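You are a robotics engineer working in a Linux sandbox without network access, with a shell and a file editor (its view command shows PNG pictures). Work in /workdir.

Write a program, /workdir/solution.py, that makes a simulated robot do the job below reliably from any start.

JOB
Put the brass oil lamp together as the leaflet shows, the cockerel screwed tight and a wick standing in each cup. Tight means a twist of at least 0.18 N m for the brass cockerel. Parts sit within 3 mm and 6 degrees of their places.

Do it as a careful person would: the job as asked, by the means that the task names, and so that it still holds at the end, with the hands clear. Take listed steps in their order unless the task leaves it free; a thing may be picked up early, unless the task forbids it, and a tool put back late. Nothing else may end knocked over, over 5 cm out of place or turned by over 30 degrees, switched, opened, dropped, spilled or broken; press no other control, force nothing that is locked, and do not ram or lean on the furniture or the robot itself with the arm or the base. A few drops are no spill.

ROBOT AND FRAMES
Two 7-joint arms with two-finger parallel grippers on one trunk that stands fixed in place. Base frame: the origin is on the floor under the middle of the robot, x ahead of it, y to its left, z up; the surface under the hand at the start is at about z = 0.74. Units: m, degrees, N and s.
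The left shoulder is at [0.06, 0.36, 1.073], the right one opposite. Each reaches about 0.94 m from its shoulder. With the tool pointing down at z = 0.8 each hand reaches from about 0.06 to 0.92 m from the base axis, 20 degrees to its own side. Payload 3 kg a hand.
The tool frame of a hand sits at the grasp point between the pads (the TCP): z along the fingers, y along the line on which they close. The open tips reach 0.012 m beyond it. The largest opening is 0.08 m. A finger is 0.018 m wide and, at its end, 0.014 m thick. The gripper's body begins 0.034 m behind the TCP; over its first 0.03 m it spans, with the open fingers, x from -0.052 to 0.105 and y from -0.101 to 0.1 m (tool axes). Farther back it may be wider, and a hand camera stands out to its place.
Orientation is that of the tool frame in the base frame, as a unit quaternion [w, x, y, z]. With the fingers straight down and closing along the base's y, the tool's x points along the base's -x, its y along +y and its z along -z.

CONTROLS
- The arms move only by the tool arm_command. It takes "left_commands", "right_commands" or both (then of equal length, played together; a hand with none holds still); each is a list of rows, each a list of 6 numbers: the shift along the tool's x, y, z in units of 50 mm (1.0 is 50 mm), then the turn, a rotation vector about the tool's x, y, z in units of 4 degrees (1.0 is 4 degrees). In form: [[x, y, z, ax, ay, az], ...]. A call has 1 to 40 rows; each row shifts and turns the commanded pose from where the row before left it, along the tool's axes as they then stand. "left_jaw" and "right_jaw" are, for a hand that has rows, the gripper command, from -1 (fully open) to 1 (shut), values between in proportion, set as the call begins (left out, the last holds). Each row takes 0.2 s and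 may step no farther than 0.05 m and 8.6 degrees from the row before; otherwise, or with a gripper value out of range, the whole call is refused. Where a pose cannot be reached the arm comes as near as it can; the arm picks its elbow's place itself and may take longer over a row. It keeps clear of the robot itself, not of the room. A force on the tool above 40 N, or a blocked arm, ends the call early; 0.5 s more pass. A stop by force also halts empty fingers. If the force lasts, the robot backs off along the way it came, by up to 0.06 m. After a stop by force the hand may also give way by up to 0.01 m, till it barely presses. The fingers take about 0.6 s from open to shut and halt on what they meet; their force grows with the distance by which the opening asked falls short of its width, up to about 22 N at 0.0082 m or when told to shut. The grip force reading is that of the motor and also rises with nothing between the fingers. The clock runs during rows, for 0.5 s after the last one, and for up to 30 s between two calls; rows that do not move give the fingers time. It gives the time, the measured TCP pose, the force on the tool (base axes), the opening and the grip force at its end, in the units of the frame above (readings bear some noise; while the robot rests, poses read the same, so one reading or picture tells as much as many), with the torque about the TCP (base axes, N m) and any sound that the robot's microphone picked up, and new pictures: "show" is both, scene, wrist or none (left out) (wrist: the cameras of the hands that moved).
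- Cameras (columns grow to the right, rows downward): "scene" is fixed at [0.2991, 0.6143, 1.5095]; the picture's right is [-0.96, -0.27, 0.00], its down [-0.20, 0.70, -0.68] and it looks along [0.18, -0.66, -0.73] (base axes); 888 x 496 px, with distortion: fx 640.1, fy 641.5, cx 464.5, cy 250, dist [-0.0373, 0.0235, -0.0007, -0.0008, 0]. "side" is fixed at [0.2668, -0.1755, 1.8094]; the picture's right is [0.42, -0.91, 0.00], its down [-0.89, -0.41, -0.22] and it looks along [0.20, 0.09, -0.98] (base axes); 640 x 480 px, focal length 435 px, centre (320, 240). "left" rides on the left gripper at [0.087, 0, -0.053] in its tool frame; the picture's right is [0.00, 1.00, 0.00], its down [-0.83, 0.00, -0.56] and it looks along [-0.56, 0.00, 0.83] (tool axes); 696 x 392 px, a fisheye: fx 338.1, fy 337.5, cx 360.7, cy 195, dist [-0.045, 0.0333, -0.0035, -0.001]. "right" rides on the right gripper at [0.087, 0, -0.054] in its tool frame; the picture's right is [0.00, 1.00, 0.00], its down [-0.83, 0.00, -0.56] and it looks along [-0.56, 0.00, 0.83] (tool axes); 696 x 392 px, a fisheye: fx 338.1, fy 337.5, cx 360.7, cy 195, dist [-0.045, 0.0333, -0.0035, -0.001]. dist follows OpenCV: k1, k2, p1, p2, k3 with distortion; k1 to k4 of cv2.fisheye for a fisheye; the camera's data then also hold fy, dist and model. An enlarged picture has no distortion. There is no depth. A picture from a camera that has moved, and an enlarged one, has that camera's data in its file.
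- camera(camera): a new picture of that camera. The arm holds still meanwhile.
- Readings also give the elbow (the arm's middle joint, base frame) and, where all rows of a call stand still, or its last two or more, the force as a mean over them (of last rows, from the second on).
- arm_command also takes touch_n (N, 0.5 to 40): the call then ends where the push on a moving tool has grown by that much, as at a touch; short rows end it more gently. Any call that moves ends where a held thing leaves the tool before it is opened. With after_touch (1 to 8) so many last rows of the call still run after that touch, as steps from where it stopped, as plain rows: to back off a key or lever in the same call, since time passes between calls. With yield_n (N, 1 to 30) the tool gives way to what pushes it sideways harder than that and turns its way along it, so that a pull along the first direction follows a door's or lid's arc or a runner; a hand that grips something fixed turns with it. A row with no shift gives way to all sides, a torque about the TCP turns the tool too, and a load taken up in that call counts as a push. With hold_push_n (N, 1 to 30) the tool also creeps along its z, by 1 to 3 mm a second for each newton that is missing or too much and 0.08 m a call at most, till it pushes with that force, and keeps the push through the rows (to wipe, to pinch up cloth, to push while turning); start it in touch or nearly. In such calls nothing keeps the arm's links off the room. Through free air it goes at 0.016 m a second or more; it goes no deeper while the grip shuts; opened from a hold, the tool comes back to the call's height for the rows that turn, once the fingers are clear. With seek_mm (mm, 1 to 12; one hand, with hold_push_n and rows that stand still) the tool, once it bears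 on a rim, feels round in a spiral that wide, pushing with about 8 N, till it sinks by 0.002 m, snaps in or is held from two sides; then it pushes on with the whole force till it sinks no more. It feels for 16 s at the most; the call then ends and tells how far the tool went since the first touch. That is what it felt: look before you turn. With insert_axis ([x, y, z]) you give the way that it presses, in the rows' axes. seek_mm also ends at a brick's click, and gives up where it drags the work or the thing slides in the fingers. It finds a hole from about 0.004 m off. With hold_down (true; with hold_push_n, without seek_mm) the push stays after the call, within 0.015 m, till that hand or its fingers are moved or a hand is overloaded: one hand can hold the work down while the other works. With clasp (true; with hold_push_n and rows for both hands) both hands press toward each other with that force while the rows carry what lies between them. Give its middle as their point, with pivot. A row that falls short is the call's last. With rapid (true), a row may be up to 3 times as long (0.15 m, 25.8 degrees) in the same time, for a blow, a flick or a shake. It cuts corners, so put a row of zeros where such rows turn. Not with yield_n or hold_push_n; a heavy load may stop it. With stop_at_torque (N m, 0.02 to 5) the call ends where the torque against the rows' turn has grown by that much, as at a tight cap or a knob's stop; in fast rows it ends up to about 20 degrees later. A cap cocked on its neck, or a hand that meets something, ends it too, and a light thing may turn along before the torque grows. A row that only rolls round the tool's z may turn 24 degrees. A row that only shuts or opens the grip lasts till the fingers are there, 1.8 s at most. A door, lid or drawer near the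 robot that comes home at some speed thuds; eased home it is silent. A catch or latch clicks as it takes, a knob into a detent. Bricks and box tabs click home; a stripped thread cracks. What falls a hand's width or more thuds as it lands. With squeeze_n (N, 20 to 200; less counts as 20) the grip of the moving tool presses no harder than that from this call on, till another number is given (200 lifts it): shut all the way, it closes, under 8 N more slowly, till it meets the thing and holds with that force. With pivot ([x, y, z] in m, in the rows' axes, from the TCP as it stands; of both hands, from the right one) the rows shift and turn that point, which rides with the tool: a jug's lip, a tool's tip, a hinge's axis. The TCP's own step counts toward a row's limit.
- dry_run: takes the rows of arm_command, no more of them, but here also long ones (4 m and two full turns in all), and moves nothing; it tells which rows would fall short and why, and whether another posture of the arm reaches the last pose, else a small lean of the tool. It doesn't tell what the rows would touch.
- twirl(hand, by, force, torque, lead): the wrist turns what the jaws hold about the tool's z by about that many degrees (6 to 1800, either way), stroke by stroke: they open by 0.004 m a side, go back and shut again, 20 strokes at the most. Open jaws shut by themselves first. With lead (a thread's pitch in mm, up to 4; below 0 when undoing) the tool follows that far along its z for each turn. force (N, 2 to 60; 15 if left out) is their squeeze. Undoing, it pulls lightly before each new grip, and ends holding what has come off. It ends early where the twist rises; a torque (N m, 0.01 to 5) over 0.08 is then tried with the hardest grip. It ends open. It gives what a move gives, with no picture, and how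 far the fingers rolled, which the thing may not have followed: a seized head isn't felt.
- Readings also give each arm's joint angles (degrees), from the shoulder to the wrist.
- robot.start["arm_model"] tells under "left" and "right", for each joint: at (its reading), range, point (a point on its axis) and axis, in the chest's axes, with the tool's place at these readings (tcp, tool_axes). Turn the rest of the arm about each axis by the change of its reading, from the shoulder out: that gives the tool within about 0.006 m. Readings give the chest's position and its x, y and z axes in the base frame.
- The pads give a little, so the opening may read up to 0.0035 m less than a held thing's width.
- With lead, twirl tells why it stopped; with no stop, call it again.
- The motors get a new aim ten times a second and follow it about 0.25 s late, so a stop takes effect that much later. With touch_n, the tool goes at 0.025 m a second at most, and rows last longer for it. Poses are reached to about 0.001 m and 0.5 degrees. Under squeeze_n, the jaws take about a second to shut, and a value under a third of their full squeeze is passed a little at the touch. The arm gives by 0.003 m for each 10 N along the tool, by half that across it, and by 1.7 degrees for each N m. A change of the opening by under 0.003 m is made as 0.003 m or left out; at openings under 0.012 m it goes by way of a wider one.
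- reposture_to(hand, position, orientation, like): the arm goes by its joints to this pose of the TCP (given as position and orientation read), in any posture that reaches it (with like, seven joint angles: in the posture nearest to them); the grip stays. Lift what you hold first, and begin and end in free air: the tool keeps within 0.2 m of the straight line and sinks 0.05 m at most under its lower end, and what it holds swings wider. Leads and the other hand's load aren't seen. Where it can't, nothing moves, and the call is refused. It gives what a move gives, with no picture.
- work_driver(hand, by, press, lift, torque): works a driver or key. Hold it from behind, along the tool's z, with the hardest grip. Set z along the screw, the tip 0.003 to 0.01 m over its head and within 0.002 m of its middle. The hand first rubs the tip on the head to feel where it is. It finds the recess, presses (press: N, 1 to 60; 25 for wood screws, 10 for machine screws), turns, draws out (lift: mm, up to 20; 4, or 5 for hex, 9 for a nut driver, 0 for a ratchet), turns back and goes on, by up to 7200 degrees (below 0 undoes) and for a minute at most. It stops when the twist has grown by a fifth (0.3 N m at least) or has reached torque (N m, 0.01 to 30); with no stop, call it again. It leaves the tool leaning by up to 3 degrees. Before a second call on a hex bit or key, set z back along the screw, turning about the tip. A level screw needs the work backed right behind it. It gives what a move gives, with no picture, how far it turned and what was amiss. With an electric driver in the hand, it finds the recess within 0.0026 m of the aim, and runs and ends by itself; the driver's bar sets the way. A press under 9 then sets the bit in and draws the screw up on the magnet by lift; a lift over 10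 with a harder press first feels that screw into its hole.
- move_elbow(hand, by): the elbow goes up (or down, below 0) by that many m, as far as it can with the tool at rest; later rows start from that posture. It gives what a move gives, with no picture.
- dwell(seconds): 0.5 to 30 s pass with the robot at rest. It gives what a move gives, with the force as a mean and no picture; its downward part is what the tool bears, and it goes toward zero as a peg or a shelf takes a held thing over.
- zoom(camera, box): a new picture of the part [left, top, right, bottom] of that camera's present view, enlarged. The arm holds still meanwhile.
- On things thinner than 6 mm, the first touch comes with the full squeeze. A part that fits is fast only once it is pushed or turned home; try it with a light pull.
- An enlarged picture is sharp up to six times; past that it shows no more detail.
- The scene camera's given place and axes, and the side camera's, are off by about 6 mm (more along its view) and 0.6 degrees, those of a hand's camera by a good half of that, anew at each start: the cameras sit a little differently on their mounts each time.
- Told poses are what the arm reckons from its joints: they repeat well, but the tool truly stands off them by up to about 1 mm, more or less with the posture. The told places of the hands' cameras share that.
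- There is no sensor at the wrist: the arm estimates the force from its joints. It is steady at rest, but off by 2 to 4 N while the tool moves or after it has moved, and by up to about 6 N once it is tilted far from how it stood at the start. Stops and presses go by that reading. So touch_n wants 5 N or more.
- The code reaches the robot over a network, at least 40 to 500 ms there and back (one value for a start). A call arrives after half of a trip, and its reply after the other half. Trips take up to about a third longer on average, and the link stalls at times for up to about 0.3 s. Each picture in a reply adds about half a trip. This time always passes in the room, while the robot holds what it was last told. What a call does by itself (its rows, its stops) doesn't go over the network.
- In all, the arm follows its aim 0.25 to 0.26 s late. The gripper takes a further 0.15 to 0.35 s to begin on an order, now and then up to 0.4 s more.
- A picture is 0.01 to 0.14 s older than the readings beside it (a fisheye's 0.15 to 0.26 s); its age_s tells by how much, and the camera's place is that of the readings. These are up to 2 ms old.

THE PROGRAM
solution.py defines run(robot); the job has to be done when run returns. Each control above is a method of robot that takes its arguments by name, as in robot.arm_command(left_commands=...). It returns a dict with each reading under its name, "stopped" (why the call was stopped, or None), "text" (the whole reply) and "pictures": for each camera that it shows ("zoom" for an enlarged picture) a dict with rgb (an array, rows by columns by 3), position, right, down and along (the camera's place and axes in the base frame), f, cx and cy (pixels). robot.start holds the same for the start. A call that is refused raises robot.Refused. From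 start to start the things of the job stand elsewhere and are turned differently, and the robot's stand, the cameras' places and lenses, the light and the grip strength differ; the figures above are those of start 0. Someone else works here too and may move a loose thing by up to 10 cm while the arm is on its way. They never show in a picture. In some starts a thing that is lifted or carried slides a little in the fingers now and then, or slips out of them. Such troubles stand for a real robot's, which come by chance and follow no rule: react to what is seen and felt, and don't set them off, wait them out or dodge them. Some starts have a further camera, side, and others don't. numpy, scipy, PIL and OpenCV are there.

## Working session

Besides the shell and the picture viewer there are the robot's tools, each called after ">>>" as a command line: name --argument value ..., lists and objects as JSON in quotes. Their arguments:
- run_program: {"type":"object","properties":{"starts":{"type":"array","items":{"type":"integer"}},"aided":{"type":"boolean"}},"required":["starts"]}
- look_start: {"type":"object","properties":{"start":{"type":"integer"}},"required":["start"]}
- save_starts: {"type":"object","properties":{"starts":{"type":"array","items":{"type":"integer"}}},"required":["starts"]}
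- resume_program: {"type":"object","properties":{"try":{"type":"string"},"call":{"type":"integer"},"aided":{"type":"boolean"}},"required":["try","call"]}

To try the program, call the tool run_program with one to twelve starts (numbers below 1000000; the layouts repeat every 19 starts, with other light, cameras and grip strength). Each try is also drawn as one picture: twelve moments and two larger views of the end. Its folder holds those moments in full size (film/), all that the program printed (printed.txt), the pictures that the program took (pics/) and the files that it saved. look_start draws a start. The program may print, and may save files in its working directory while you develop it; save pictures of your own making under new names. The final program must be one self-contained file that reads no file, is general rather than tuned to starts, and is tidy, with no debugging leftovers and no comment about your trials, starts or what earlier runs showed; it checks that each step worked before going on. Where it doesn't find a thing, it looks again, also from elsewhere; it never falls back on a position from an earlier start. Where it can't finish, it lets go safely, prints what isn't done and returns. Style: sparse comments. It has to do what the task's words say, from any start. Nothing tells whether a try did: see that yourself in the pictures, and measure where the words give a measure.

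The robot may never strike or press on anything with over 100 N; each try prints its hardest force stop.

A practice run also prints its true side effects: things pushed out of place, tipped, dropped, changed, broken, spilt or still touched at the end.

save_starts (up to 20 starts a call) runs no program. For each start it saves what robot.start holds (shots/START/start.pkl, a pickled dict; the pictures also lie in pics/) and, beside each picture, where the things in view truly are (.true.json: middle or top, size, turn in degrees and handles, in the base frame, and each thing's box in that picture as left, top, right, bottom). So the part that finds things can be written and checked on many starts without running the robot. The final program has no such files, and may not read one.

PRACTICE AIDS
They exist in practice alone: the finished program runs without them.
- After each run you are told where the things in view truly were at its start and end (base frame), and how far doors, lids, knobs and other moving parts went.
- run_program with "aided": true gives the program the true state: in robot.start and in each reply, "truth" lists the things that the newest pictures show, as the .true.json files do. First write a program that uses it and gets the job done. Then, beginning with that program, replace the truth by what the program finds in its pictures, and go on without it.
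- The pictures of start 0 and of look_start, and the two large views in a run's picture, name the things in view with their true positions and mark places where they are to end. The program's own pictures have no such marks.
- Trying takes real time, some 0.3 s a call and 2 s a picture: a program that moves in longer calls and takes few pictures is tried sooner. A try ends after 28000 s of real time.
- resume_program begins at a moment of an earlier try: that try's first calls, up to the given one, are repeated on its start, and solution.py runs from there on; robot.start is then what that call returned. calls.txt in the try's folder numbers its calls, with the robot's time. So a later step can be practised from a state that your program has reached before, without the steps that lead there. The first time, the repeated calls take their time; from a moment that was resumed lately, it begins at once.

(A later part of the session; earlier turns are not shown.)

```bash
cd /workdir; cat src/d_survey.py src/e_hand.py src/f_arms.py
```

```text
# ---------------------------------------------------------------- survey

COUNT = {"foot": 1, "bulbous stem": 1, "crown": 1, "ribbed stem": 1, "cockerel": 1, "cup": 5, "wick": 5}
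RADIUS = {"foot": 0.066, "bulbous stem": 0.022, "crown": 0.082, "ribbed stem": 0.0135, "cockerel": 0.024,
          "cup": 0.022, "wick": 0.009}
HEIGHT = {"foot": 0.182, "bulbous stem": 0.056, "crown": 0.022, "ribbed stem": 0.042, "cockerel": 0.068,
          "cup": 0.022, "wick": 0.034}
SYMMETRY = {"crown": 72, "cockerel": 180}
UPRIGHT = frame()


def corners_of(shape):
    return np.vstack([carry(pose, facet) for piece, pose in shape for facet in piece.facets])


def settled(kind, turned):
    """The part, turned like that, standing on the plane z = 0 with its middle over the origin."""
    lowest = corners_of(placed(SHAPES[kind], turned))[:, 2].min()
    return shifted(turned, (*(-turned[:2, 2] * HEIGHT[kind] / 2), -lowest))


# The ways in which a part can lie after a fall, its top tipped toward x.
FALLEN = {kind: [settled(kind, frame(y=tip, z=spin)) for tip, spin in ways] for kind, ways in {
    "bulbous stem": [(105, 0), (75, 0), (180, 0)], "crown": [(180, 0)], "ribbed stem": [(90, 0)],
    "cockerel": [(102, 90), (102, -90), (79, 180), (90, 0)], "cup": [(180, 0), (44, 0), (18, 0)],
    "wick": [(90, 0), (108, 0)]}.items()}


@dataclass(eq=False)
class Part:
    kind: str
    pose: np.ndarray
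    rest: np.ndarray = field(default_factory=lambda: UPRIGHT)
    strength: float = 1.0

    @property
    def shape(self):
        return placed(SHAPES[self.kind], self.pose @ self.rest)

    @property
    def fallen(self):
        return lean(self.rest) > 1

    @property
    def lying(self):
        return 1 < lean(self.rest) < 179

    @property
    def radius(self):
        return max(RADIUS[self.kind], HEIGHT[self.kind] / 2 * self.lying)

    @property
    def headings(self):
        """The turns that it takes to tell the part's own."""
        if self.lying or self.kind == "cockerel":
            return range(0, 360, 20)
        return range(0, 72, 6) if self.kind == "crown" else None


def disc(radius):
    return cv2.getStructuringElement(cv2.MORPH_ELLIPSE, (2 * radius + 1,) * 2)


def silhouette(view, shape, border=6):
    """The shape's mask in the picture and the pixel at which that mask begins."""
    sizes = np.cumsum([len(facet) for piece, _ in shape for facet in piece.facets])
    pixels = np.clip(view.pixels(corners_of(shape)), -300, 1000)
    origin = np.floor(pixels.min(0)).astype(int) - border
    mask = np.zeros((pixels.max(0) - origin + border + 1).astype(int)[::-1], np.uint8)
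    for facet in np.split(np.round((pixels - origin) * 8).astype(np.int32), sizes[:-1]):
        cv2.fillConvexPoly(mask, cv2.convexHull(facet), 1, shift=3)
    return mask, origin


def window(image, origin, size):
    shift = np.float32([[1, 0, -origin[0]], [0, 1, -origin[1]]])
    return cv2.warpAffine(image, shift, (int(size[0]), int(size[1])), flags=cv2.INTER_NEAREST)


def painted(view, shape):
    mask, origin = silhouette(view, shape)
    return window(mask, -origin, view.rgb.shape[1::-1])


class Overview:
    """A wide picture sorted into table wood, brass and white; `blind` is where known things stand in the way."""

    def __init__(self, view):
        self.view = view
        logs = np.log(cv2.GaussianBlur(view.rgb.astype(np.float32), (0, 0), 0.7) + 6)
        tones = np.dstack([logs[..., 1] - logs[..., 2], logs[..., 0] - logs[..., 1], logs[..., 1]])
        brown = (tones[..., 0] > 0.05) & (tones[..., 0] < 0.45) & (tones[..., 1] > 0.2) & (tones[..., 1] < 0.6)
        yellow, red, bright = np.moveaxis(tones - np.median(tones[brown] if brown.any() else tones[0], 0), 2, 0)
        brass = ((yellow > 0.4) & (red > -0.45)) | ((yellow > -0.02) & (view.rgb[..., 0] > 240) & (red < 0))
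        brass = cv2.morphologyEx(np.uint8(brass), cv2.MORPH_CLOSE, disc(1))
        self.brass = np.uint8(ndimage.binary_fill_holes(brass))
        self.white = np.uint8((bright > 0.42) & (red < -0.13) & (yellow < 0.05)) & ~self.brass
        yellow, red = (cv2.GaussianBlur(tone, (0, 0), 1.2) for tone in (yellow, red))
        self.wood = np.uint8((np.abs(yellow) < 0.3) & (red > -0.16) & (red < 0.3) & (bright < 0.6))
        self.blind = np.uint8(view.rgb.max(2) < 8)

    def ignore(self, shape):
        self.blind |= cv2.dilate(painted(self.view, shape), disc(4))
        for mask in (self.brass, self.white, self.wood):
            mask &= ~self.blind

    def bare_table(self):
        """Wood that joins up with the open table; the inside of a vessel's rim may have the same colour."""
        wood = cv2.erode(self.wood, disc(3))
        rims = cv2.dilate(1 - (self.wood | cv2.dilate(self.brass | self.blind, disc(3))), disc(2))
        for rim in cv2.findContours(rims, cv2.RETR_LIST, cv2.CHAIN_APPROX_SIMPLE)[0]:
            if max(cv2.boundingRect(rim)[2:]) < 100:
                cv2.fillConvexPoly(wood, cv2.convexHull(rim), 0)
        _, labels, boxes, _ = cv2.connectedComponentsWithStats(wood, connectivity=4)
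        return cv2.dilate(np.uint8((boxes[labels, 4] > 4000) & (labels > 0)), disc(2))

    def sees(self, point):
        pixel = self.view.pixels(point)
        return bool(self.view.shows(pixel, 15)) and not self.blind[int(pixel[1]), int(pixel[0])]

    def sightings(self, model):
        """Where the outline of a part that rests like the model matches a patch of its colour."""
        mask = self.white if model.kind == "wick" else self.brass
        shape = model.shape[:1] if model.kind == "foot" else model.shape
        _, _, boxes, middles = cv2.connectedComponentsWithStats(mask)
        found = []
        for box, middle in zip(boxes[1:], middles[1:]):
            spot = self.view.on_level(middle, TABLE + 0.015)[0]
            if box[4] < 25 or not 0.2 < spot[0] < 1.05 or abs(spot[1]) > 0.6:
                continue
            for heading in model.headings or [0]:
                pose = frame((*spot[:2], TABLE), z=heading)
                inside, origin = silhouette(self.view, placed(shape, pose))
                if not 0.3 < box[4] / inside.sum() < (30 if model.fallen else 8):
                    break
                around = cv2.dilate(inside, disc(4)) - cv2.dilate(inside, disc(1))
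                corner, size = box[:2] - 14, np.maximum(box[2:4] + 28, np.array(inside.shape[::-1]) + 14)
                filled, spilt, wood = (
                    cv2.matchTemplate(np.float32(window(image, corner, size)), np.float32(stencil / stencil.sum()),
                                      cv2.TM_CCORR) for image, stencil in ((mask, inside), (mask, around),
                                                                           (self.wood, around)))
                score = filled - spilt - np.maximum(0.5 - wood, 0) * 1.5
                for peak in np.argwhere((score == cv2.dilate(score, disc(5))) & (score > 0.4))[:8]:
                    at = self.view.on_level(self.view.pixels(spot) + corner + peak[::-1] - origin, spot[2])[0]
                    found.append(Part(model.kind, shifted(pose, at - spot), model.rest, float(score[tuple(peak)])))
        return strongest(found, lambda a, b: apart(a.pose, b.pose) < 0.015)


def strongest(parts, clash, counts=None):
    kept = []
    for part in sorted(parts, key=lambda p: -p.strength):
        enough = counts is not None and sum(other.kind == part.kind for other in kept) >= counts.get(part.kind, 0)
        if not enough and not any(clash(part, other) for other in kept):
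            kept.append(part)
    return kept


def agreed(overviews, kind, rest=UPRIGHT):
    """Sightings merged over the pictures, and weighed by how many of those that could show them do."""
    seen = [overview.sightings(Part(kind, frame(), rest)) for overview in overviews]
    found = []
    for part in itertools.chain(*seen):
        alike = [next((p for p in sightings if apart(p.pose, part.pose) < 0.016), None) for sightings in seen]
        missed = sum(p is None and o.sees(part.pose[:3, 3] + 0.015 * UP) for p, o in zip(alike, overviews))
        alike = [p for p in alike if p]
        scores = np.array([p.strength for p in alike])
        pose = alike[np.argmax(scores)].pose.copy()
        pose[:3, 3] = np.average([p.pose[:3, 3] for p in alike], 0, (scores - 0.35) ** 3)
        found.append(Part(kind, pose, rest, np.sort([0.4, 0.4, *scores])[-3:].mean() - 0.015 * missed))
    return found


def overlap(a, b):
    return apart(a.pose, b.pose) < 0.8 * (RADIUS[a.kind] + RADIUS[b.kind])


class Surroundings:
    """The table top, and what else stands there: whatever no picture shows to be empty space over bare table."""
    CELL, CORNER, SIZE = 0.005, np.array([0.1, -0.75, TABLE]), (210, 300)
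    LEVELS = np.r_[0:0.15:0.01, 0.15:0.28:0.02]

    def __init__(self, overviews, parts):
        ground = np.insert(np.moveaxis(np.indices(self.SIZE), 0, 2), 2, 0, axis=2) * self.CELL + self.CORNER
        cells = ground + self.LEVELS[:, None, None, None] * UP
        bare, other = [], []
        for overview in overviews:
            pixels, table = overview.view.pixels(cells), overview.bare_table()
            bare.append(sample(table, pixels) > 0)
            other.append(sample(1 - (table | cv2.dilate(overview.brass, disc(3)) | overview.blind), pixels) > 0)
        empty = np.any(bare, 0)
        own = np.any([norm(ground - p.pose[:3, 3], axis=2) < p.radius + 0.012 for p in parts], 0)
        self.table = own | (np.sum(bare, 0)[0] >= np.maximum(np.sum(other, 0)[0], 1))
        front = np.percentile(self.table.argmax(0)[self.table.any(0)], 60)
        beyond = (np.arange(self.SIZE[0]) > front + 4)[:, None]
        solid = ~own & np.any(other, 0)[0] & np.logical_and.accumulate(~empty)
        hiding = 0
        for overview, seen in zip(overviews, other):
            eye = overview.view.pose[:3, 3]
            behind = eye + (cells - eye) * ((TABLE - eye[2]) / np.minimum(cells[..., 2:] - eye[2], -0.01))
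            hiding = hiding + (seen & (sample(np.uint8(self.table), self.cell_of(behind)[..., 1::-1]) > 0))
        raised = (hiding >= 2) & (np.sum(other, 0) >= 3) & ~empty & ~own & (self.LEVELS < 0.15)[:, None, None]
        solid, raised = (ndimage.binary_opening(v & beyond, np.ones((1, 3, 3))) for v in (solid, raised))
        solid |= ndimage.binary_dilation(raised, disc(2)[None]) & ~own
        self.heights = ndimage.grey_closing((solid * (self.LEVELS + 0.005)[:, None, None]).max(0), 5)
        # The tall things are leaflets, whose sheets lean back from their front edges.
        tall = self.heights > 0.19
        depth = ndimage.maximum_filter1d(np.cumsum(tall, 0), 15, axis=1) * self.CELL
        self.heights = np.where(tall, np.minimum(self.heights, 0.015 + depth / np.tan(np.radians(19))), self.heights)
        filled = self.heights[::2, ::2, None] > np.arange(0, 0.28, 2 * self.CELL)
        skin = filled & ~ndimage.binary_erosion(filled, np.ones((3, 3, 3)), border_value=1)
        self.points = np.argwhere(skin) * 2 * self.CELL + self.CORNER + self.CELL * UP

    def cell_of(self, points):
        return (points - self.CORNER) / self.CELL

    def table_share(self, point, radius):
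        row, col = np.round(self.cell_of(point)[:2]).astype(int)
        half = int(radius / self.CELL) + 1
        patch = window(np.uint8(self.table), (col - half, row - half), (2 * half + 1,) * 2)
        return patch[disc(half) > 0].mean()


# ---------------------------------------------------------------- the hand and arm

FLIP = frame(y=180)
SIDE = {"left": 1, "right": -1}
SHOULDER = {hand: np.array([0.06, 0.36 * side, 1.073]) for hand, side in SIDE.items()}
UPPER_ARM, FOREARM, WRIST_OFFSET, HAND_LENGTH = 0.327, 0.393, 0.088, 0.207
STRETCH = (0.20, 0.712)
ROLL_MIDDLE, ROLL_HALF = -45, 164

# Ranges of x, y and z in the tool's axes (mm); a finger's y counts from its pad.
FINGER_BLOCKS = [((-9, 9), (0, 14.5), (-6, 12)), ((-10, 10), (4, 20), (-15, -6)), ((-11, 11), (10, 27), (-34, -15))]
HAND_BLOCKS = [
    ((-21, 21), (-102, 102), (-46, -33)), ((-31, 31), (-102, 102), (-115, -46)), ((-53, -30), (-17, 17), (-82, -43)),
    ((26, 92), (-14, 14), (-99, -68)), ((83, 99), (-14, 14), (-85, -48)), ((73, 106), (-14, 14), (-80, -55)),
    ((95, 113), (-14, 14), (-76, -62)), ((-72, 46), (-70, 70), (-160, -115)), ((-48, 48), (-48, 48), (-260, -160))]


def tool_at(point, yaw, tilt=0.0):
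    """Fingers down; the camera is on the side away from `yaw`, and a positive tilt raises it."""
    return frame(point, z=yaw, y=tilt) @ FLIP


def yaw_of(tool):
    return bearing(tool[:, 1]) - 90


def drawn_back(tool, distance):
    return shifted(tool, -distance * tool[:3, 2])


def fingers(gap):
    """The fingers as a shape that hides things from the hand's camera."""
    one = [(Slab([(x[0], z[0]), (x[1], z[0]), (x[1], z[1]), (x[0], z[1])], y[1] - y[0]),
            frame((0, gap / 2 + sum(y) / 2000, 0))) for x, y, z in FINGER_BLOCKS]
    return one + placed(one, frame(z=180))


def off_hand(points, tool, gap, plenty):
    """How far the hand is from the nearest of the points, as a share of `plenty`."""
    blocks = np.array(HAND_BLOCKS + FINGER_BLOCKS) / 1000
    blocks[len(HAND_BLOCKS):, 1] += gap / 2
    x, y, z = carry(inv(tool), points).T
    local = np.array([x, np.abs(y), z])[:, (z < 0.012 + plenty) & (np.abs(y) < 0.102 + plenty) & (np.abs(x) < 0.14)]
    over = np.maximum(np.maximum(blocks[..., :1] - local, local - blocks[..., 1:]), 0)
    return np.sqrt((over ** 2).sum(1).min(initial=plenty ** 2)) / plenty


def lowest(tool):
    """The height of the hand's lowest corner while its fingers close level."""
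    corners = [corner for block in HAND_BLOCKS + FINGER_BLOCKS for corner in itertools.product(*block)]
    return carry(tool, np.array(corners) / 1000)[:, 2].min()


def off_line(points, start, end):
    points, way = np.atleast_2d(points) - start, end - start
    return norm(points - np.clip(points @ way / (way @ way + 1e-12), 0, 1)[:, None] * way, axis=1)


class Posture:
    """About how the arm stands with its tool at a pose and its elbow up."""

    def __init__(self, hand, tool):
        self.axis = tool[:3, 2]
        self.flange = tool[:3, 3] - HAND_LENGTH * self.axis
        self.elbow = SHOULDER[hand] + 0.1 * UP
        for _ in range(2):
            inward = self.elbow - self.flange
            self.inward = unit(inward - (inward @ self.axis) * self.axis)
            self.wrist = self.flange + WRIST_OFFSET * self.inward
            self.stretch = norm(self.wrist - SHOULDER[hand])
            line = (self.wrist - SHOULDER[hand]) / self.stretch
            along = min((self.stretch ** 2 + UPPER_ARM ** 2 - FOREARM ** 2) / (2 * self.stretch), UPPER_ARM)
            rise = 0.7 * np.sqrt(max(UPPER_ARM ** 2 - along ** 2, 0))
            self.elbow = SHOULDER[hand] + along * line + rise * unit(UP - line[2] * line)
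        roll = SIDE[hand] * bearing(self.inward @ tool[:3, :2])
        roll = ROLL_MIDDLE + wrap(roll - ROLL_MIDDLE)
        self.roll_spare = ROLL_HALF - abs(roll - ROLL_MIDDLE)
        self.outward = bearing(line)
        about = self.outward + SIDE[hand] * roll
        self.yaw = about + wrap(yaw_of(tool) - about)

    def clearance(self, points):
        across = 0.06 * np.cross(self.axis, self.inward)
        links = (self.flange, self.wrist), (self.wrist - across, self.wrist + across), (self.wrist, self.elbow)
        return min(off_line(points, *link).min(initial=1.0) for link in links) - 0.07


# ---------------------------------------------------------------- moving and looking

TRAVEL, LOOKOUT = 1.07, 1.045
PARKED = {hand: tool_at((0.36, 0.48 * side, 1.10), 0) for hand, side in SIDE.items()}
STILL = [0.0] * 6


class Setback(Exception):
    """A step did not go as planned."""


def overhead(hand, tool):
    """The tool at travelling height, drawn toward the shoulder as far as the arm needs."""
    high = shifted(tool, max(TRAVEL - tool[2, 3], 0) * UP)
    posture = Posture(hand, high)
    return shifted(high, 1.05 * min(STRETCH[1] - 0.03 - posture.stretch, 0) * toward(posture.outward))


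def leg(hand, start, end):
    """Poses a row apart from start to end, turning the way round that the wrist allows."""
    turn = Posture(hand, end).yaw - Posture(hand, start).yaw
    rest = Rotation.from_matrix((inv(start) @ frame(z=-turn) @ end)[:3, :3]).as_rotvec()
    way = end[:3, 3] - start[:3, 3]
    count = int(max(norm(way) / 0.045, np.hypot(turn, np.degrees(norm(rest))) / 7.8)) + 1
    poses = []
    for share in np.arange(1, count + 1) / count:
        poses.append(frame(z=turn * share) @ start @ twist([0, 0, 0, *(rest * share)]))
        poses[-1][:3, 3] = start[:3, 3] + way * share
    return poses


def route(hand, start, end):
    across = leg(hand, overhead(hand, start), overhead(hand, end))
    return [overhead(hand, pose) for pose in (start, *across[4:-2:5], end)] + [end]


def rows_through(poses):
    steps = [inv(a) @ b for a, b in zip(poses, poses[1:])]
    return [np.r_[step[:3, 3] / 0.05, Rotation.from_matrix(step[:3, :3]).as_rotvec(degrees=True) / 4].tolist()
            for step in steps]


def mismatch(a, b):
    step = inv(a) @ b
    return norm(step[:3, 3]), np.degrees(Rotation.from_matrix(step[:3, :3]).magnitude())


class Arms:
    def __init__(self, robot):
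        self.robot, self.now = robot, robot.start
        self.mount = {hand: np.zeros(6) for hand in HANDS}
        self.camera = {}
        self.loads = {}  # by hand: the part that it carries, in the tool's frame

    def tool(self, hand):
        pose = frame(self.now[f"{hand}_position"])
        pose[:3, :3] = Rotation.from_quat(np.roll(self.now[f"{hand}_orientation"], -1)).as_matrix()
        return pose

    def gap(self, hand):
        return self.now[f"{hand}_finger_gap"]

    def torque(self, hand):
        return self.now[f"{hand}_moment"][2]

    def in_the_way(self, hand):
        """What of its own the hand's camera sees."""
        load = self.loads.get(hand)
        return placed(fingers(self.gap(hand)) + (load.shape if load else []), self.tool(hand))

    def play(self, rows, gap=None, **options):
        """Plays each hand's rows and lets the arms settle; False if something stopped them."""
        count = max(map(len, rows.values())) + 1
        if gap is not None:
            options.update({f"{hand}_jaw": float(np.clip(1 - gap / 0.04, -1, 1)) for hand in rows})
        for first in range(0, count, 40):
            self.now = self.robot.arm_command(**options, **{
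                f"{hand}_commands": (own + [STILL] * count)[:count][first:first + 40] for hand, own in rows.items()})
            if self.now["stopped"]:
                return False
        return True

    def rows(self, hand, stops):
        poses = [self.tool(hand)]
        for stop in stops:
            poses += leg(hand, poses[-1], stop)
        return rows_through(poses)

    def reach(self, hand, *stops, within=0.002, touch=7):
        """Goes slowly through the stops; False if a touch ends that short of the last."""
        return (self.play({hand: self.rows(hand, stops)}, touch_n=touch)
                or mismatch(self.tool(hand), stops[-1])[0] < within)

    def go(self, hand, *stops, **options):
        if not self.play({hand: self.rows(hand, stops)}, **options):
            raise Setback(self.now["stopped"])
        distance, angle = mismatch(self.tool(hand), stops[-1])
        if distance > 0.012 or angle > 4:
            raise Setback(f"the {hand} arm fell short")

    def go_both(self, ends):
        if not self.play({hand: self.rows(hand, route(hand, self.tool(hand), end)) for hand, end in ends.items()}):
            raise Setback(self.now["stopped"])

    def jaws(self, hand, gap):
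        self.play({hand: []}, gap)

    def park(self, hand):
        if apart(self.tool(hand), PARKED[hand]) > 0.02:
            self.go(hand, *route(hand, self.tool(hand), PARKED[hand]))

    def make_way(self, hand):
        self.park(HANDS[hand == "left"])

    def travel(self, hand, end, gap=None):
        self.make_way(hand)
        self.go(hand, *route(hand, self.tool(hand), end)[:-1], gap=gap)
        sideways = toward(Posture(hand, self.tool(hand)).outward + 90)
        if abs((self.now[f"{hand}_elbow"] - SHOULDER[hand]) @ sideways) > 0.06:
            self.now = self.robot.move_elbow(hand=hand, by=0.3)
        self.go(hand, end)

    def reaches(self, hand, stops):
        self.make_way(hand)
        poses = [self.tool(hand), *route(hand, self.tool(hand), stops[0]), *stops[1:]]
        return "fall short" not in self.robot.dry_run(**{f"{hand}_commands": rows_through(poses)})["text"]

    def look(self, hand):
        self.now = self.now | self.robot.camera(camera=hand)
        view = View(self.now["pictures"][hand], self.mount[hand])
        self.camera[hand] = view, inv(self.tool(hand)) @ view.told
        return view

    def eye(self, hand, tool):
        return tool @ self.camera[hand][1] @ twist(self.mount[hand])

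    def zoom(self, hand, shape, margin):
        view, points = self.camera[hand][0], corners_of(shape)
        points = np.vstack([points + margin * toward(side) for side in range(0, 360, 90)])
        pixels = view.lens(carry(inv(self.eye(hand, self.tool(hand))), points))
        size = np.array(view.rgb.shape[1::-1])
        low, high = np.clip([pixels.min(0) - 6, pixels.max(0) + 6], 0, size)
        half = np.clip((high - low).max() / 2, 58, size[1] / 2 - 1)
        middle = np.clip((low + high) / 2, half, size - half)
        box = [int(v) for v in (*(middle - half), *(middle + half))]
        self.now = self.now | self.robot.zoom(camera=hand, box=box)
        return View(self.now["pictures"]["zoom"], self.mount[hand])

    def viewpoints(self, hand, point, tilts):
        """Poses high over the table from which the hand's camera faces the point, in the order of their roll."""
        poses = {}
        for yaw, tilt in itertools.product(range(0, 360, 15), tilts):
            tool = tool_at(LOOKOUT * UP, yaw, tilt)
            way, eye = self.eye(hand, tool)[:3, 2:].T
            tool = shifted(tool, point - eye - way * (point - eye)[2] / way[2])
            posture = Posture(hand, tool)
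            if posture.roll_spare > 20 and STRETCH[0] + 0.06 < posture.stretch < STRETCH[1] - 0.025:
                poses.setdefault(yaw, tool)
        return sorted(poses.values(), key=lambda tool: Posture(hand, tool).yaw)
```

```bash
cd /workdir; cat src/g_plan.py src/h_bench.py
```

```text
# ---------------------------------------------------------------- planning

STACK = {"foot": 0.0, "bulbous stem": 0.050, "crown": 0.106, "ribbed stem": 0.128, "cockerel": 0.170}
PLACES = [(kind, frame(height * UP)) for kind, height in STACK.items()] + [
    (kind, shifted(ring, height * UP)) for kind, height in (("cup", 0.105), ("wick", 0.116)) for ring in RINGS]
FOOT, BULB, CROWN, RIB, COCKEREL = range(5)
ROD_TIP = TABLE + HEIGHT["foot"]
ROD_GRIP_FLOOR = ROD_TIP - 0.031

# Where along its axis a part is taken, and how wide it is there.
HOLD = {"foot": (0.157, 0.008), "bulbous stem": (0.0545, 0.0265), "crown": (0.020, 0.0265),
        "ribbed stem": (0.033, 0.0265), "cockerel": (0.050, 0.008), "cup": (0.019, 0.0428), "wick": (0.032, 0.005)}
FALLEN_HOLD = {"bulbous stem": (0.024, 0.043), "ribbed stem": (0.029, 0.0265), "cockerel": (0.012, 0.0295),
               "cup": (0.0185, 0.0428), "wick": (0.024, 0.005)}
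FALLEN_TILTS = [(48, 0), (-35, 180), (-28, 180), (56, 0), (38, 0), (0, 0), (0, 180), (24, 0), (24, 180), (44, 180)]
LEAST_EASE, FAIR_EASE = 0.1, 0.45
RIGHTS_ITSELF = 28
OVER_ARMS = 0.008
ALL_ROUND = range(0, 360, 15)


def grips_on(kind, tilts):
    """Poses of the tool in the frame of a part that stands."""
    return [tool_at(HOLD[kind][0] * UP, yaw, tilt) for tilt in tilts for yaw in ((0, 24, 48) if kind == "crown" else [0])]


# Cups and wicks go in with the hand leaning off the cockerel.
FITTING_GRIPS = {kind: grips_on(kind, [0]) for kind in STACK} | {
    "foot": grips_on("foot", (0, 15, -15)), "cup": grips_on("cup", (-18, -24, -29)),
    "wick": grips_on("wick", (-24, -18, -30))}


def width_of(part):
    return (FALLEN_HOLD if part.fallen else HOLD).get(part.kind, HOLD[part.kind])[1]


def opening_for(part):
    return width_of(part) + (0.022 if part.fallen or part.kind in ("foot", "cockerel") else 0.016)


def off_table(part, tools, opening):
    """Those of the tool's poses about a loose part that leave it free, raised as the table requires, as grips."""
    skin = skin_of(placed(SHAPES[part.kind], part.rest))
    tools = [shifted(tool, max(0.002 - lowest(tool), 0) * UP) for tool in tools]
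    return [inv(part.rest) @ tool for tool in tools if off_hand(skin, tool, opening, 0.002) >= 1]


def any_grips(part):
    """All proper grips on a loose part. On a fallen one, those that lean farthest toward its top come first."""
    if not part.fallen and part.kind == "crown":
        return [shifted(tool, max(OVER_ARMS - lowest(tool), 0) * UP) for tool in grips_on("crown", (0, -14, -24, 30))]
    if not part.fallen:
        return grips_on(part.kind, [0, -18, 18, -28, 32, 44] + [54, 62] * (part.kind == "wick"))
    if part.kind not in FALLEN_HOLD:
        return []
    point = carry(part.rest, FALLEN_HOLD[part.kind][0] * UP)
    tools = [drawn_back(tool_at(point, yaw, tilt), 0.004) for tilt, yaw in FALLEN_TILTS]
    return off_table(part, tools, opening_for(part))


def rough_grips(part, opening):
    """Grips from all sides that may turn the part, but are good for drawing it along."""
    height = 0.006 if part.fallen else HOLD[part.kind][0]
    tools = [tool_at(height * UP, yaw, tilt) for tilt in (0, 25, -25, 44) for yaw in ALL_ROUND]
    return off_table(part, tools, opening)


def most_upright(kind, grip):
    """How a part in this grip rests when it is set as near upright as the table leaves room for the hand."""
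    tips = sorted(np.radians(np.arange(-180, 180, 3)), key=abs)
    rests = (settled(kind, twist([0, 0, 0, *grip[:3, 1] * tip])) for tip in tips)
    return next(rest for rest in rests if lowest(rest @ grip) > 0.0025)


def bearer(place):
    return place - len(RINGS) if PLACES[place][0] == "wick" else CROWN


class Lamp:
    def __init__(self, pose):
        self.pose, self.fitted, self.off_centre = pose, {FOOT}, set()
        self.beak, self.thread_left, self.tight = 0.0, 0.0, False

    def part(self, place):
        kind, own = PLACES[place]
        if place == COCKEREL:
            own = own @ frame(max(self.thread_left, 0) * UP, z=self.beak)
        return Part(kind, self.pose @ own)

    def shape(self, but=None):
        return [piece for place in self.fitted - {but} for piece in self.part(place).shape]

    def finished(self, but=()):
        """All that will stand there, with the cockerel facing every way."""
        parts = [self.part(place) for place in range(len(PLACES)) if place not in but]
        parts += [Part("cockerel", self.part(COCKEREL).pose @ frame(z=yaw)) for yaw in range(24, 360, 24)]
        return [piece for part in parts for piece in part.shape]

    def open_places(self):
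        """The places of the leaflet's next step."""
        waiting = [place for place in range(len(PLACES)) if place not in self.fitted]
        return [place for place in waiting if PLACES[place][0] == PLACES[waiting[0]][0]]


class Station:
    """Where a part is taken up or let go, the yaws that the tool may have against it there, and what stands near."""

    def __init__(self, part, room, things, yaws=None, sweep=0, place=None):
        self.part, self.sweep, self.place, self.opening = part, sweep, place, opening_for(part)
        self.yaws = yaws or range(0, 360, 360 if part.lying else SYMMETRY.get(part.kind, 15))
        at, things = part.pose[:3, 3], skin_of(things)
        self.skin, self.fixed = (points[(norm(points - at, axis=1) < 0.33) & (points[:, 2] > at[2] - 0.03)]
                                 for points in (thinned(things, 0.003), room.points))
        tall = np.vstack([things, room.points])
        self.tall = thinned(tall[(norm(tall - at, axis=1) < 0.5) & (tall[:, 2] > at[2] + 0.04)], 0.02)
        self.stances = {}

    def tool(self, grip, yaw):
        return self.part.pose @ frame(z=yaw) @ self.part.rest @ grip

    def eases(self, hand, tool):
        hover, _ = approach(tool)
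        for pose in (tool, drawn_back(hover, -0.045), hover, None):
            pose = shifted(hover, (overhead(hand, hover) - hover)[:3, 3] / 2) if pose is None else pose
            posture = Posture(hand, pose)
            yield min(posture.roll_spare / 45, (STRETCH[1] - posture.stretch) / 0.03, (posture.stretch - STRETCH[0]) / 0.06)
            yield off_hand(self.skin, pose, self.opening, 0.015)
            yield off_hand(self.fixed, pose, self.opening, 0.025)
            yield posture.clearance(self.tall) / 0.03


def thinned(points, cell):
    return points[np.unique(np.floor(points / cell) @ (1e8, 1e4, 1), return_index=True)[1]]


def station_on(lamp, place, room):
    part = lamp.part(place)
    if part.kind not in STACK:
        things = lamp.finished(but=range(len(STACK) + place % len(RINGS), len(PLACES), len(RINGS)))
        return Station(part, room, things, range(135, 226, 15), place=place)
    part.pose[2, 3] = max(part.pose[2, 3], ROD_GRIP_FLOOR - HOLD[part.kind][0])
    if part.kind == "cockerel":
        return Station(part, room, [], ALL_ROUND, 180, place)
    return Station(part, room, [], place=place)


def approach(tool):
    """The poses from which the hand looks at a station, and from which it goes straight down to it."""
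    above = shifted(tool, 0.015 * UP)
    return drawn_back(above, 0.085), above


@dataclass
class Way:
    ease: float
    hand: str
    source: Station
    take: np.ndarray
    goal: Station
    leave: np.ndarray


class Planner:
    def __init__(self):
        self.room, self.barred = None, []

    def ease(self, hand, station, tool, floor=0.0):
        """The least reach and clearance on the way to the tool's pose; 1 is plenty, `floor` or less counts as 0."""
        if any(hand == other and (np.array(mismatch(tool, pose)) < (0.012, 5)).all() for other, pose in self.barred):
            return 0.0
        least = 1.0
        for value in station.eases(hand, tool):
            least = min(least, value)
            if least <= floor:
                return 0.0
        return least

    def stance(self, hand, station, grip):
        """The easiest pose of the tool at the station, with its ease."""
        key = hand, grip.tobytes()
        if key not in station.stances:
            best = 0.0, None
            if norm((station.part.pose[:3, 3] - SHOULDER[hand])[:2]) < 0.93:
                for yaw in sorted(station.yaws, key=lambda y: -Posture(hand, station.tool(grip, y)).roll_spare):
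                    floor = max(best[0], LEAST_EASE)
                    ease = 1.0
                    for back in range(0, station.sweep + 1, 45):
                        ease = ease and min(ease, self.ease(hand, station, station.tool(grip, yaw - back), floor))
                    if ease > best[0]:
                        best = ease, station.tool(grip, yaw)
                    if ease >= 1:
                        break
            station.stances[key] = best
        return station.stances[key]

    def access(self, station, grips):
        """For each hand, the ease of its best grip."""
        return [max((self.stance(hand, station, grip)[0] for grip in grips), default=0) for hand in HANDS]

    def way(self, source, goal, grips):
        ways = []
        for hand, (rank, grip) in itertools.product(HANDS, enumerate(grips)):
            first, take = self.stance(hand, source, grip)
            second, leave = self.stance(hand, goal, grip) if first else (0, None)
            if second:
                ease = (min(first, second) + 0.2 * max(first, second)) * 0.95 ** rank
                ways.append(Way(ease, hand, source, take, goal, leave))
        return max(ways, key=lambda way: way.ease, default=None)

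    def best_way(self, sources, goals):
        """The easiest of the ways that together serve the most goals."""
        ways = [[self.way(source, goal, FITTING_GRIPS[goal.part.kind]) for goal in goals] for source in sources]
        worth = np.array([[1 + way.ease if way else 0 for way in row] for row in ways])
        row, col = max(zip(*linear_sum_assignment(worth, maximize=True)), key=lambda pair: worth[pair])
        return ways[row][col]

    def lamp_at(self, point, wanted):
        """The lamp at the point with its crown turned for the best access; None if none has the wanted ease."""
        best = wanted, None
        for heading in range(0, 72, 12):
            lamp, eases = Lamp(frame(point, z=heading)), []
            for place in sorted(range(COCKEREL, len(PLACES)), key=lambda p: -lamp.part(p).pose[0, 3]):
                eases.append(self.access(station_on(lamp, place, self.room), FITTING_GRIPS[PLACES[place][0]]))
                if max(eases[-1]) < wanted:
                    break
            else:
                worth = min(map(max, eases)) + 0.2 * np.mean([sum(both) for both in eases])
                best = max(best, (worth, lamp), key=lambda pair: pair[0])
        return best[1]

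    def spots(self, radius, step):
        """Points of the table with that much room about them."""
        grid = [np.array([x, y, TABLE]) for x in np.arange(0.3, 0.8, step) for y in np.arange(-0.42, 0.43, step)]
        return [spot for spot in grid if self.room.table_share(spot, radius) > 0.97]

    def clearance(self, start, end):
        """How far a stretch of line on the table keeps from what else stands there."""
        return off_line(self.room.points[:, :2], start[:2], end[:2]).min(initial=1.0)


# ---------------------------------------------------------------- what stands where

# Left hand's x, y, yaw and tilt; the right hand mirrors it.
SURVEY = [(0.42, 0.45, -45, 10), (0.38, 0.19, 0, 15), (0.60, 0.19, 0, 15), (0.70, 0.45, -80, 10)]
SEEN, CLEARLY_SEEN, PLAINLY_SEEN = 0.38, 0.45, 0.6
SURE_FROM_AFAR = {"cockerel": 0.7}
SURE_FROM_NEAR = {"wick": 0.68, "cup": 0.56}
ALLOWED_OFF = {"wick": 0.002, "cockerel": 0.008}
AS_IT_IS = range(0, 1, 8)


def standing(view, shape, pose, reach, screens=(), headings=None):
    """Fits an upright shape within `reach` of the pose, turned by about one of the headings (a range)."""
    step, turn = np.clip(reach / 10, 0.001, 0.0016), headings.step / 2 if headings else 0
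    search = [span(reach, step)] * 2 + [span(1, 0.5) if turn else [0]]
    fits = [locate(view, shape, lambda x: shifted(pose, (*x[:2], 0)) @ frame(z=heading + turn * x[2]),
                   (reach, reach, 1), search, screens, 800 * step) for heading in headings or [0]]
    return max(fits, key=lambda fit: fit[1])


def leaning(view, part, screens):
    """Fits a lying part anew, free to tip and roll since it may lean on something."""
    half = HEIGHT[part.kind] / 2 * UP
    middle, attitude = carry(part.rest, half), frame() @ part.rest
    attitude[:3, 3] = 0

    def pose_of(x):
        return part.pose @ frame(middle + x[2:5], z=x[5], y=x[0]) @ attitude @ frame(-half, z=x[1])

    rolls = span(32, 8) if part.kind == "cockerel" else [0]
    pose, score = locate(view, SHAPES[part.kind], pose_of, (8, 10, 0.004, 0.004, 0.002, 5),
                         [span(12, 4), rolls] + [span(0.004, 0.001)] * 2, screens)
    base = frame((*carry(pose, half)[:2], TABLE), z=bearing(pose[:, 2]))
    return Part(part.kind, base, inv(base) @ pose, score)


def any_way(view, part, reach, screens):
    """The best fit near the part; where it does not plainly rest as was thought, it may rest in any way."""
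    fits = []
    for rest in [part.rest] + [rest for rest in (UPRIGHT, *FALLEN[part.kind]) if rest is not part.rest]:
        fit = Part(part.kind, frame(), rest)
        fit.pose, fit.strength = standing(view, fit.shape, part.pose, reach, screens, fit.headings)
        fits.append(fit)
        if fit.strength > (0.65 if fit.kind in STACK else 0.8):
            return fit
    free = [leaning(view, fit, screens) for fit in fits if fit.lying]
    return max(fits + free, key=lambda fit: fit.strength + 0.05 * (fit in fits) + 0.07 * (fit is fits[0]))


def spread_over(poses, count):
    return [poses[i] for i in np.unique(np.linspace(0, len(poses) - 1, count).round().astype(int))] if poses else []


class Bench:
    def __init__(self, arms):
        self.arms, self.lamp, self.loose = arms, Lamp(frame()), []
        self.planner = Planner()
        self.calibrated, self.doubted, self.surveys, self.mapped = set(), [], 0, False

    def survey(self):
        """Wide pictures of the table, from somewhat other places each time."""
        arms, shots = self.arms, []
        dx, dy, turn = np.array([0.04, 0.03, 20]) * np.sin(np.array([2.4, 0.9, 4.1]) * self.surveys)
        self.surveys += 1
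        for x, y, yaw, tilt in SURVEY:
            arms.go_both({hand: tool_at((x + dx, side * (y + abs(dy)), 1.1), side * (yaw + turn), tilt)
                          for hand, side in SIDE.items()})
            shots += [(arms.look(hand), arms.in_the_way(hand)) for hand in HANDS]
        return shots

    def take_stock(self):
        overviews = []
        for _ in range(2):
            shots = self.survey()
            fresh = [Overview(view) for view, _ in shots]
            self.find_lamp(fresh)
            for overview, (_, own) in zip(fresh, shots):
                overview.ignore(own)
                overview.ignore(self.lamp.shape())
            overviews += fresh
            self.find_loose(overviews)
            if not self.missing():
                break
        if not self.mapped:
            for overview, part in itertools.product(overviews, self.loose):
                overview.ignore(part.shape)
            self.planner.room = Surroundings(overviews, self.loose + [self.lamp.part(p) for p in self.lamp.fitted])
            self.mapped = not self.missing()

    def find_lamp(self, overviews):
        bases = agreed(overviews, "foot")
        if not bases:
            raise Setback("the foot is not in sight")
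        self.lamp.pose[:3, 3] = max(bases, key=lambda base: base.strength).pose[:3, 3]
        if len(self.calibrated) == len(HANDS):
            self.sight_lamp()
        for hand in HANDS:
            if hand not in self.calibrated:
                self.calibrate(hand)

    def wanted(self):
        """How many of each kind should lie about."""
        used = [PLACES[place][0] for place in self.lamp.fitted]
        return {kind: count - used.count(kind) for kind, count in COUNT.items() if count > used.count(kind)}

    def missing(self):
        found = [part.kind for part in self.loose]
        return [kind for kind, count in self.wanted().items() if found.count(kind) < count]

    def find_loose(self, overviews):
        """Books what plainly stands about. The rest may be hard to see, on the lamp after all, or fallen."""
        known = self.loose
        upright = [part for kind in self.wanted() for part in agreed(overviews, kind)]
        for part, old in itertools.product(upright, known):
            part.strength += 0.18 * (part.kind == old.kind and not old.fallen and apart(part.pose, old.pose) < 0.008)
        sure = [part for part in upright if part.strength > SURE_FROM_AFAR.get(part.kind, 0.78)]
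        self.loose = strongest(sure, overlap, self.wanted())
        self.verify([part for part in upright if part.strength > 0.62] + known)
        self.recount()
        self.verify([part for kind in self.missing() for rest in (UPRIGHT, *FALLEN[kind])
                     for part in agreed(overviews, kind, rest)])

    def verify(self, candidates):
        """Looks closely at the likeliest candidates; those on what was bare table come first."""
        def new(part):
            return part.kind in self.missing() and not any(overlap(part, other) for other in self.loose)

        def same(a, b):
            return a.kind == b.kind and overlap(a, b)

        for part in candidates:
            part.strength -= 0.1 * sum(same(part, other) for other in self.doubted)
            if self.mapped:
                part.strength -= 0.6 * (1 - self.planner.room.table_share(part.pose[:3, 3], 0.008))
        for part in itertools.islice(filter(new, strongest([p for p in candidates if p.strength > 0.35], same)), 6):
            looks = itertools.islice(self.tour(part.pose[:3, 3] + 0.01 * UP, (5, 20, -10)), 3)
            seen = next(filter(None, (self.close_look(hand, part, 0.02) for hand in looks)), None)
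            if seen and new(seen):
                self.loose.append(seen)
            else:
                self.doubted.append(part)

    def recount(self):
        """Looks at the open places from two sides while parts for them are missing."""
        lamp, looks = self.lamp, self.tour(self.lamp.pose[:3, 3] + 0.12 * UP, (20, 10, -10))
        for _ in range(2):
            places = [place for place in lamp.open_places() if PLACES[place][0] in self.missing()]
            if places and (hand := next(looks, None)):
                for place in places:
                    self.judge(place, self.examine(hand, place))

    def calibrate(self, hand):
        """Finds how the hand's camera sits on its mount, from the foot seen from all round."""
        arms, foot = self.arms, self.lamp.part(FOOT)
        shape, views, offsets = SHAPES["foot"], [], []
        for pose in spread_over(arms.viewpoints(hand, foot.pose[:3, 3] + 0.09 * UP, (10, -10, 25, 40)), 4):
            arms.travel(hand, pose)
            view = arms.zoom(hand, foot.shape, 0.02)
            seen, score = locate(view, shape, lambda x: shifted(foot.pose, x), (0.02, 0.02, 0.01),
                                 [span(0.018, 0.002)] * 2 + [span(0.006, 0.003)], blur_mm=1.5)
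            if score > CLEARLY_SEEN:
                views.append(view)
                offsets.append((seen - foot.pose)[:3, 3])
        if len(views) < 3:
            raise Setback("the foot is not where it was seen")
        rows = np.vstack([np.c_[np.eye(3)[:, :2], -view.told[:3, :3]] for view in views])
        first = np.linalg.solve(rows.T @ rows + np.diag([0, 0, 0.01, 0.01, 0.01]), rows.T @ np.concatenate(offsets))
        misses = np.concatenate(offsets) - rows @ first

        def placing(told, index):
            """x holds the foot's shift, the mount, and how far the arm stood off its told pose at each view."""
            return lambda x: inv(told @ twist(x[2:8])) @ shifted(foot.pose, (*x[:2], 0) + x[8 + 3 * index:][:3])

        x, _ = refine([Match(view, shape, placing(view.told, index)) for index, view in enumerate(views)],
                      [*first, 0, 0, 0, *misses], [0.02] * 2 + [0.005] * 3 + [0.008] * 3 + [0.0006] * len(misses),
                      (1.5, 1, 1, 0.7, 0.5, 0.4, 0.4, 0.4, 0.4))
        if np.abs(x[8:]).max() > 0.003:
            raise Setback("the foot has moved")
        self.lamp.pose[:2, 3] += x[:2]
        arms.mount[hand][:] = x[2:8]
        self.calibrated.add(hand)

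    def tour(self, point, tilts):
        """Brings one hand after another to places from which it sees the point."""
        for hand in sorted(HANDS, key=lambda h: norm(point - SHOULDER[h])):
            poses = spread_over(self.arms.viewpoints(hand, point, tilts), 5)
            for pose in sorted(poses, key=lambda p: mismatch(p, self.arms.tool(hand))[1])[:3]:
                self.arms.travel(hand, pose)
                yield hand

    def fit_lamp(self, hand, reach, headings):
        lamp = self.lamp
        view = self.arms.zoom(hand, lamp.shape(), reach)
        pose, score = standing(view, placed(lamp.shape(), inv(lamp.pose)), lamp.pose, reach, self.arms.in_the_way(hand),
                               headings if CROWN in lamp.fitted else None)
        if score > SEEN:
            lamp.pose = pose
        return score > SEEN

    def sight_lamp(self):
        for hand in self.tour(self.lamp.pose[:3, 3] + 0.1 * UP, (10, -10, 25)):
            if self.fit_lamp(hand, 0.016, range(-36, 36, 12)):
                return
        raise Setback("the lamp is not where it was seen")

    def around(self, hand, part):
        """What may hide some of a loose part from the hand's camera."""
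        others = [piece for other in self.loose if other is not part for piece in other.shape]
        return others + self.arms.in_the_way(hand) + (self.lamp.shape() if part.kind != "foot" else [])

    def close_look(self, hand, part, reach):
        """The loose part as the hand's camera shows it, or None."""
        seen = any_way(self.arms.zoom(hand, part.shape, reach + 0.002), part, reach, self.around(hand, part))
        return seen if seen.strength > SURE_FROM_NEAR.get(part.kind, SEEN) else None

    def sight_loose(self, hand, part):
        seen = self.close_look(hand, part, 0.012)
        if seen is None:
            self.doubted.append(part)
            raise Setback(f"the {part.kind} is not where it was seen")
        return seen

    def still_there(self, hand, part):
        view = self.arms.zoom(hand, part.shape, 0.005)
        _, score = locate(view, placed(SHAPES[part.kind], part.rest), lambda x: shifted(part.pose, x), [0.002] * 3,
                          [span(0.002, 0.001)] * 3, self.around(hand, part))
        return score > SEEN

    def seat(self, hand, goal):
        """Where the origin of a part belongs at the station, by a close look at what is to bear it."""
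        lamp = self.lamp
        if goal.part.kind in STACK:
            found = self.fit_lamp(hand, 0.005, AS_IT_IS)
        else:
            found = self.fit_bearer(hand, self.zoom_place(hand, goal.place), goal.place)
        if not found:
            raise Setback(f"the place for the {goal.part.kind} is not as it was seen")
        return np.array([*lamp.part(goal.place).pose[:2, 3], goal.part.pose[2, 3]])

    def zoom_place(self, hand, place):
        part = self.lamp.part(place)
        cup = self.lamp.part(bearer(place)).shape if part.kind == "wick" else []
        return self.arms.zoom(hand, part.shape + cup, 0.007)

    def fit_bearer(self, hand, view, place):
        """Shifts the lamp's pose so that the ring or cup under the place lies as the picture shows it."""
        lamp, under = self.lamp, self.lamp.part(bearer(place))
        screens = lamp.shape(but=bearer(place)) + self.arms.in_the_way(hand)
        pose, score = standing(view, SHAPES[under.kind], under.pose, 0.006, screens)
        if score > CLEARLY_SEEN:
            lamp.pose = shifted(lamp.pose, (pose - under.pose)[:3, 3])
        return score > CLEARLY_SEEN

    def examine(self, hand, place):
        """The part at its place as the hand's camera shows it, or None."""
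        view, kind = self.zoom_place(hand, place), PLACES[place][0]
        if kind == "wick" and not self.fit_bearer(hand, view, place):
            return None
        screens = self.lamp.shape(but=place) + self.arms.in_the_way(hand)
        headings = {CROWN: range(-36, 36, 12), COCKEREL: range(0, 360, 20)}.get(place)
        reach = 0.012 if kind == "wick" else 0.008
        pose, score = standing(view, SHAPES[kind], self.lamp.part(place).pose, reach, screens, headings)
        return Part(kind, pose) if score > (SEEN if kind in STACK else PLAINLY_SEEN) else None

    def judge(self, place, seen):
        """Books the place as filled or not. A wick off the middle of its cup fills it, but is to be set right."""
        lamp = self.lamp
        lamp.fitted.discard(place)
        lamp.off_centre.discard(place)
        if seen is None:
            return False
        if apart(seen.pose, lamp.part(place).pose) > ALLOWED_OFF.get(seen.kind, 0.004):
            if seen.kind != "wick":
                return False
            lamp.off_centre.add(place)
        lamp.fitted.add(place)
        if place == CROWN:
            lamp.pose = shifted(seen.pose, -STACK["crown"] * UP)
        if place == COCKEREL:
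            lamp.beak = bearing((inv(lamp.pose) @ seen.pose)[:, 0])
        return True

    def confirm(self, hand, place):
        """Checks a place, from elsewhere too if need be."""
        looks = itertools.chain([hand], self.tour(self.lamp.part(place).pose[:3, 3] + 0.02 * UP, (25, 10, -10)))
        if not self.judge(place, next(filter(None, (self.examine(hand, place) for hand in looks)), None)):
            raise Setback(f"the {PLACES[place][0]} is not in its place")
```

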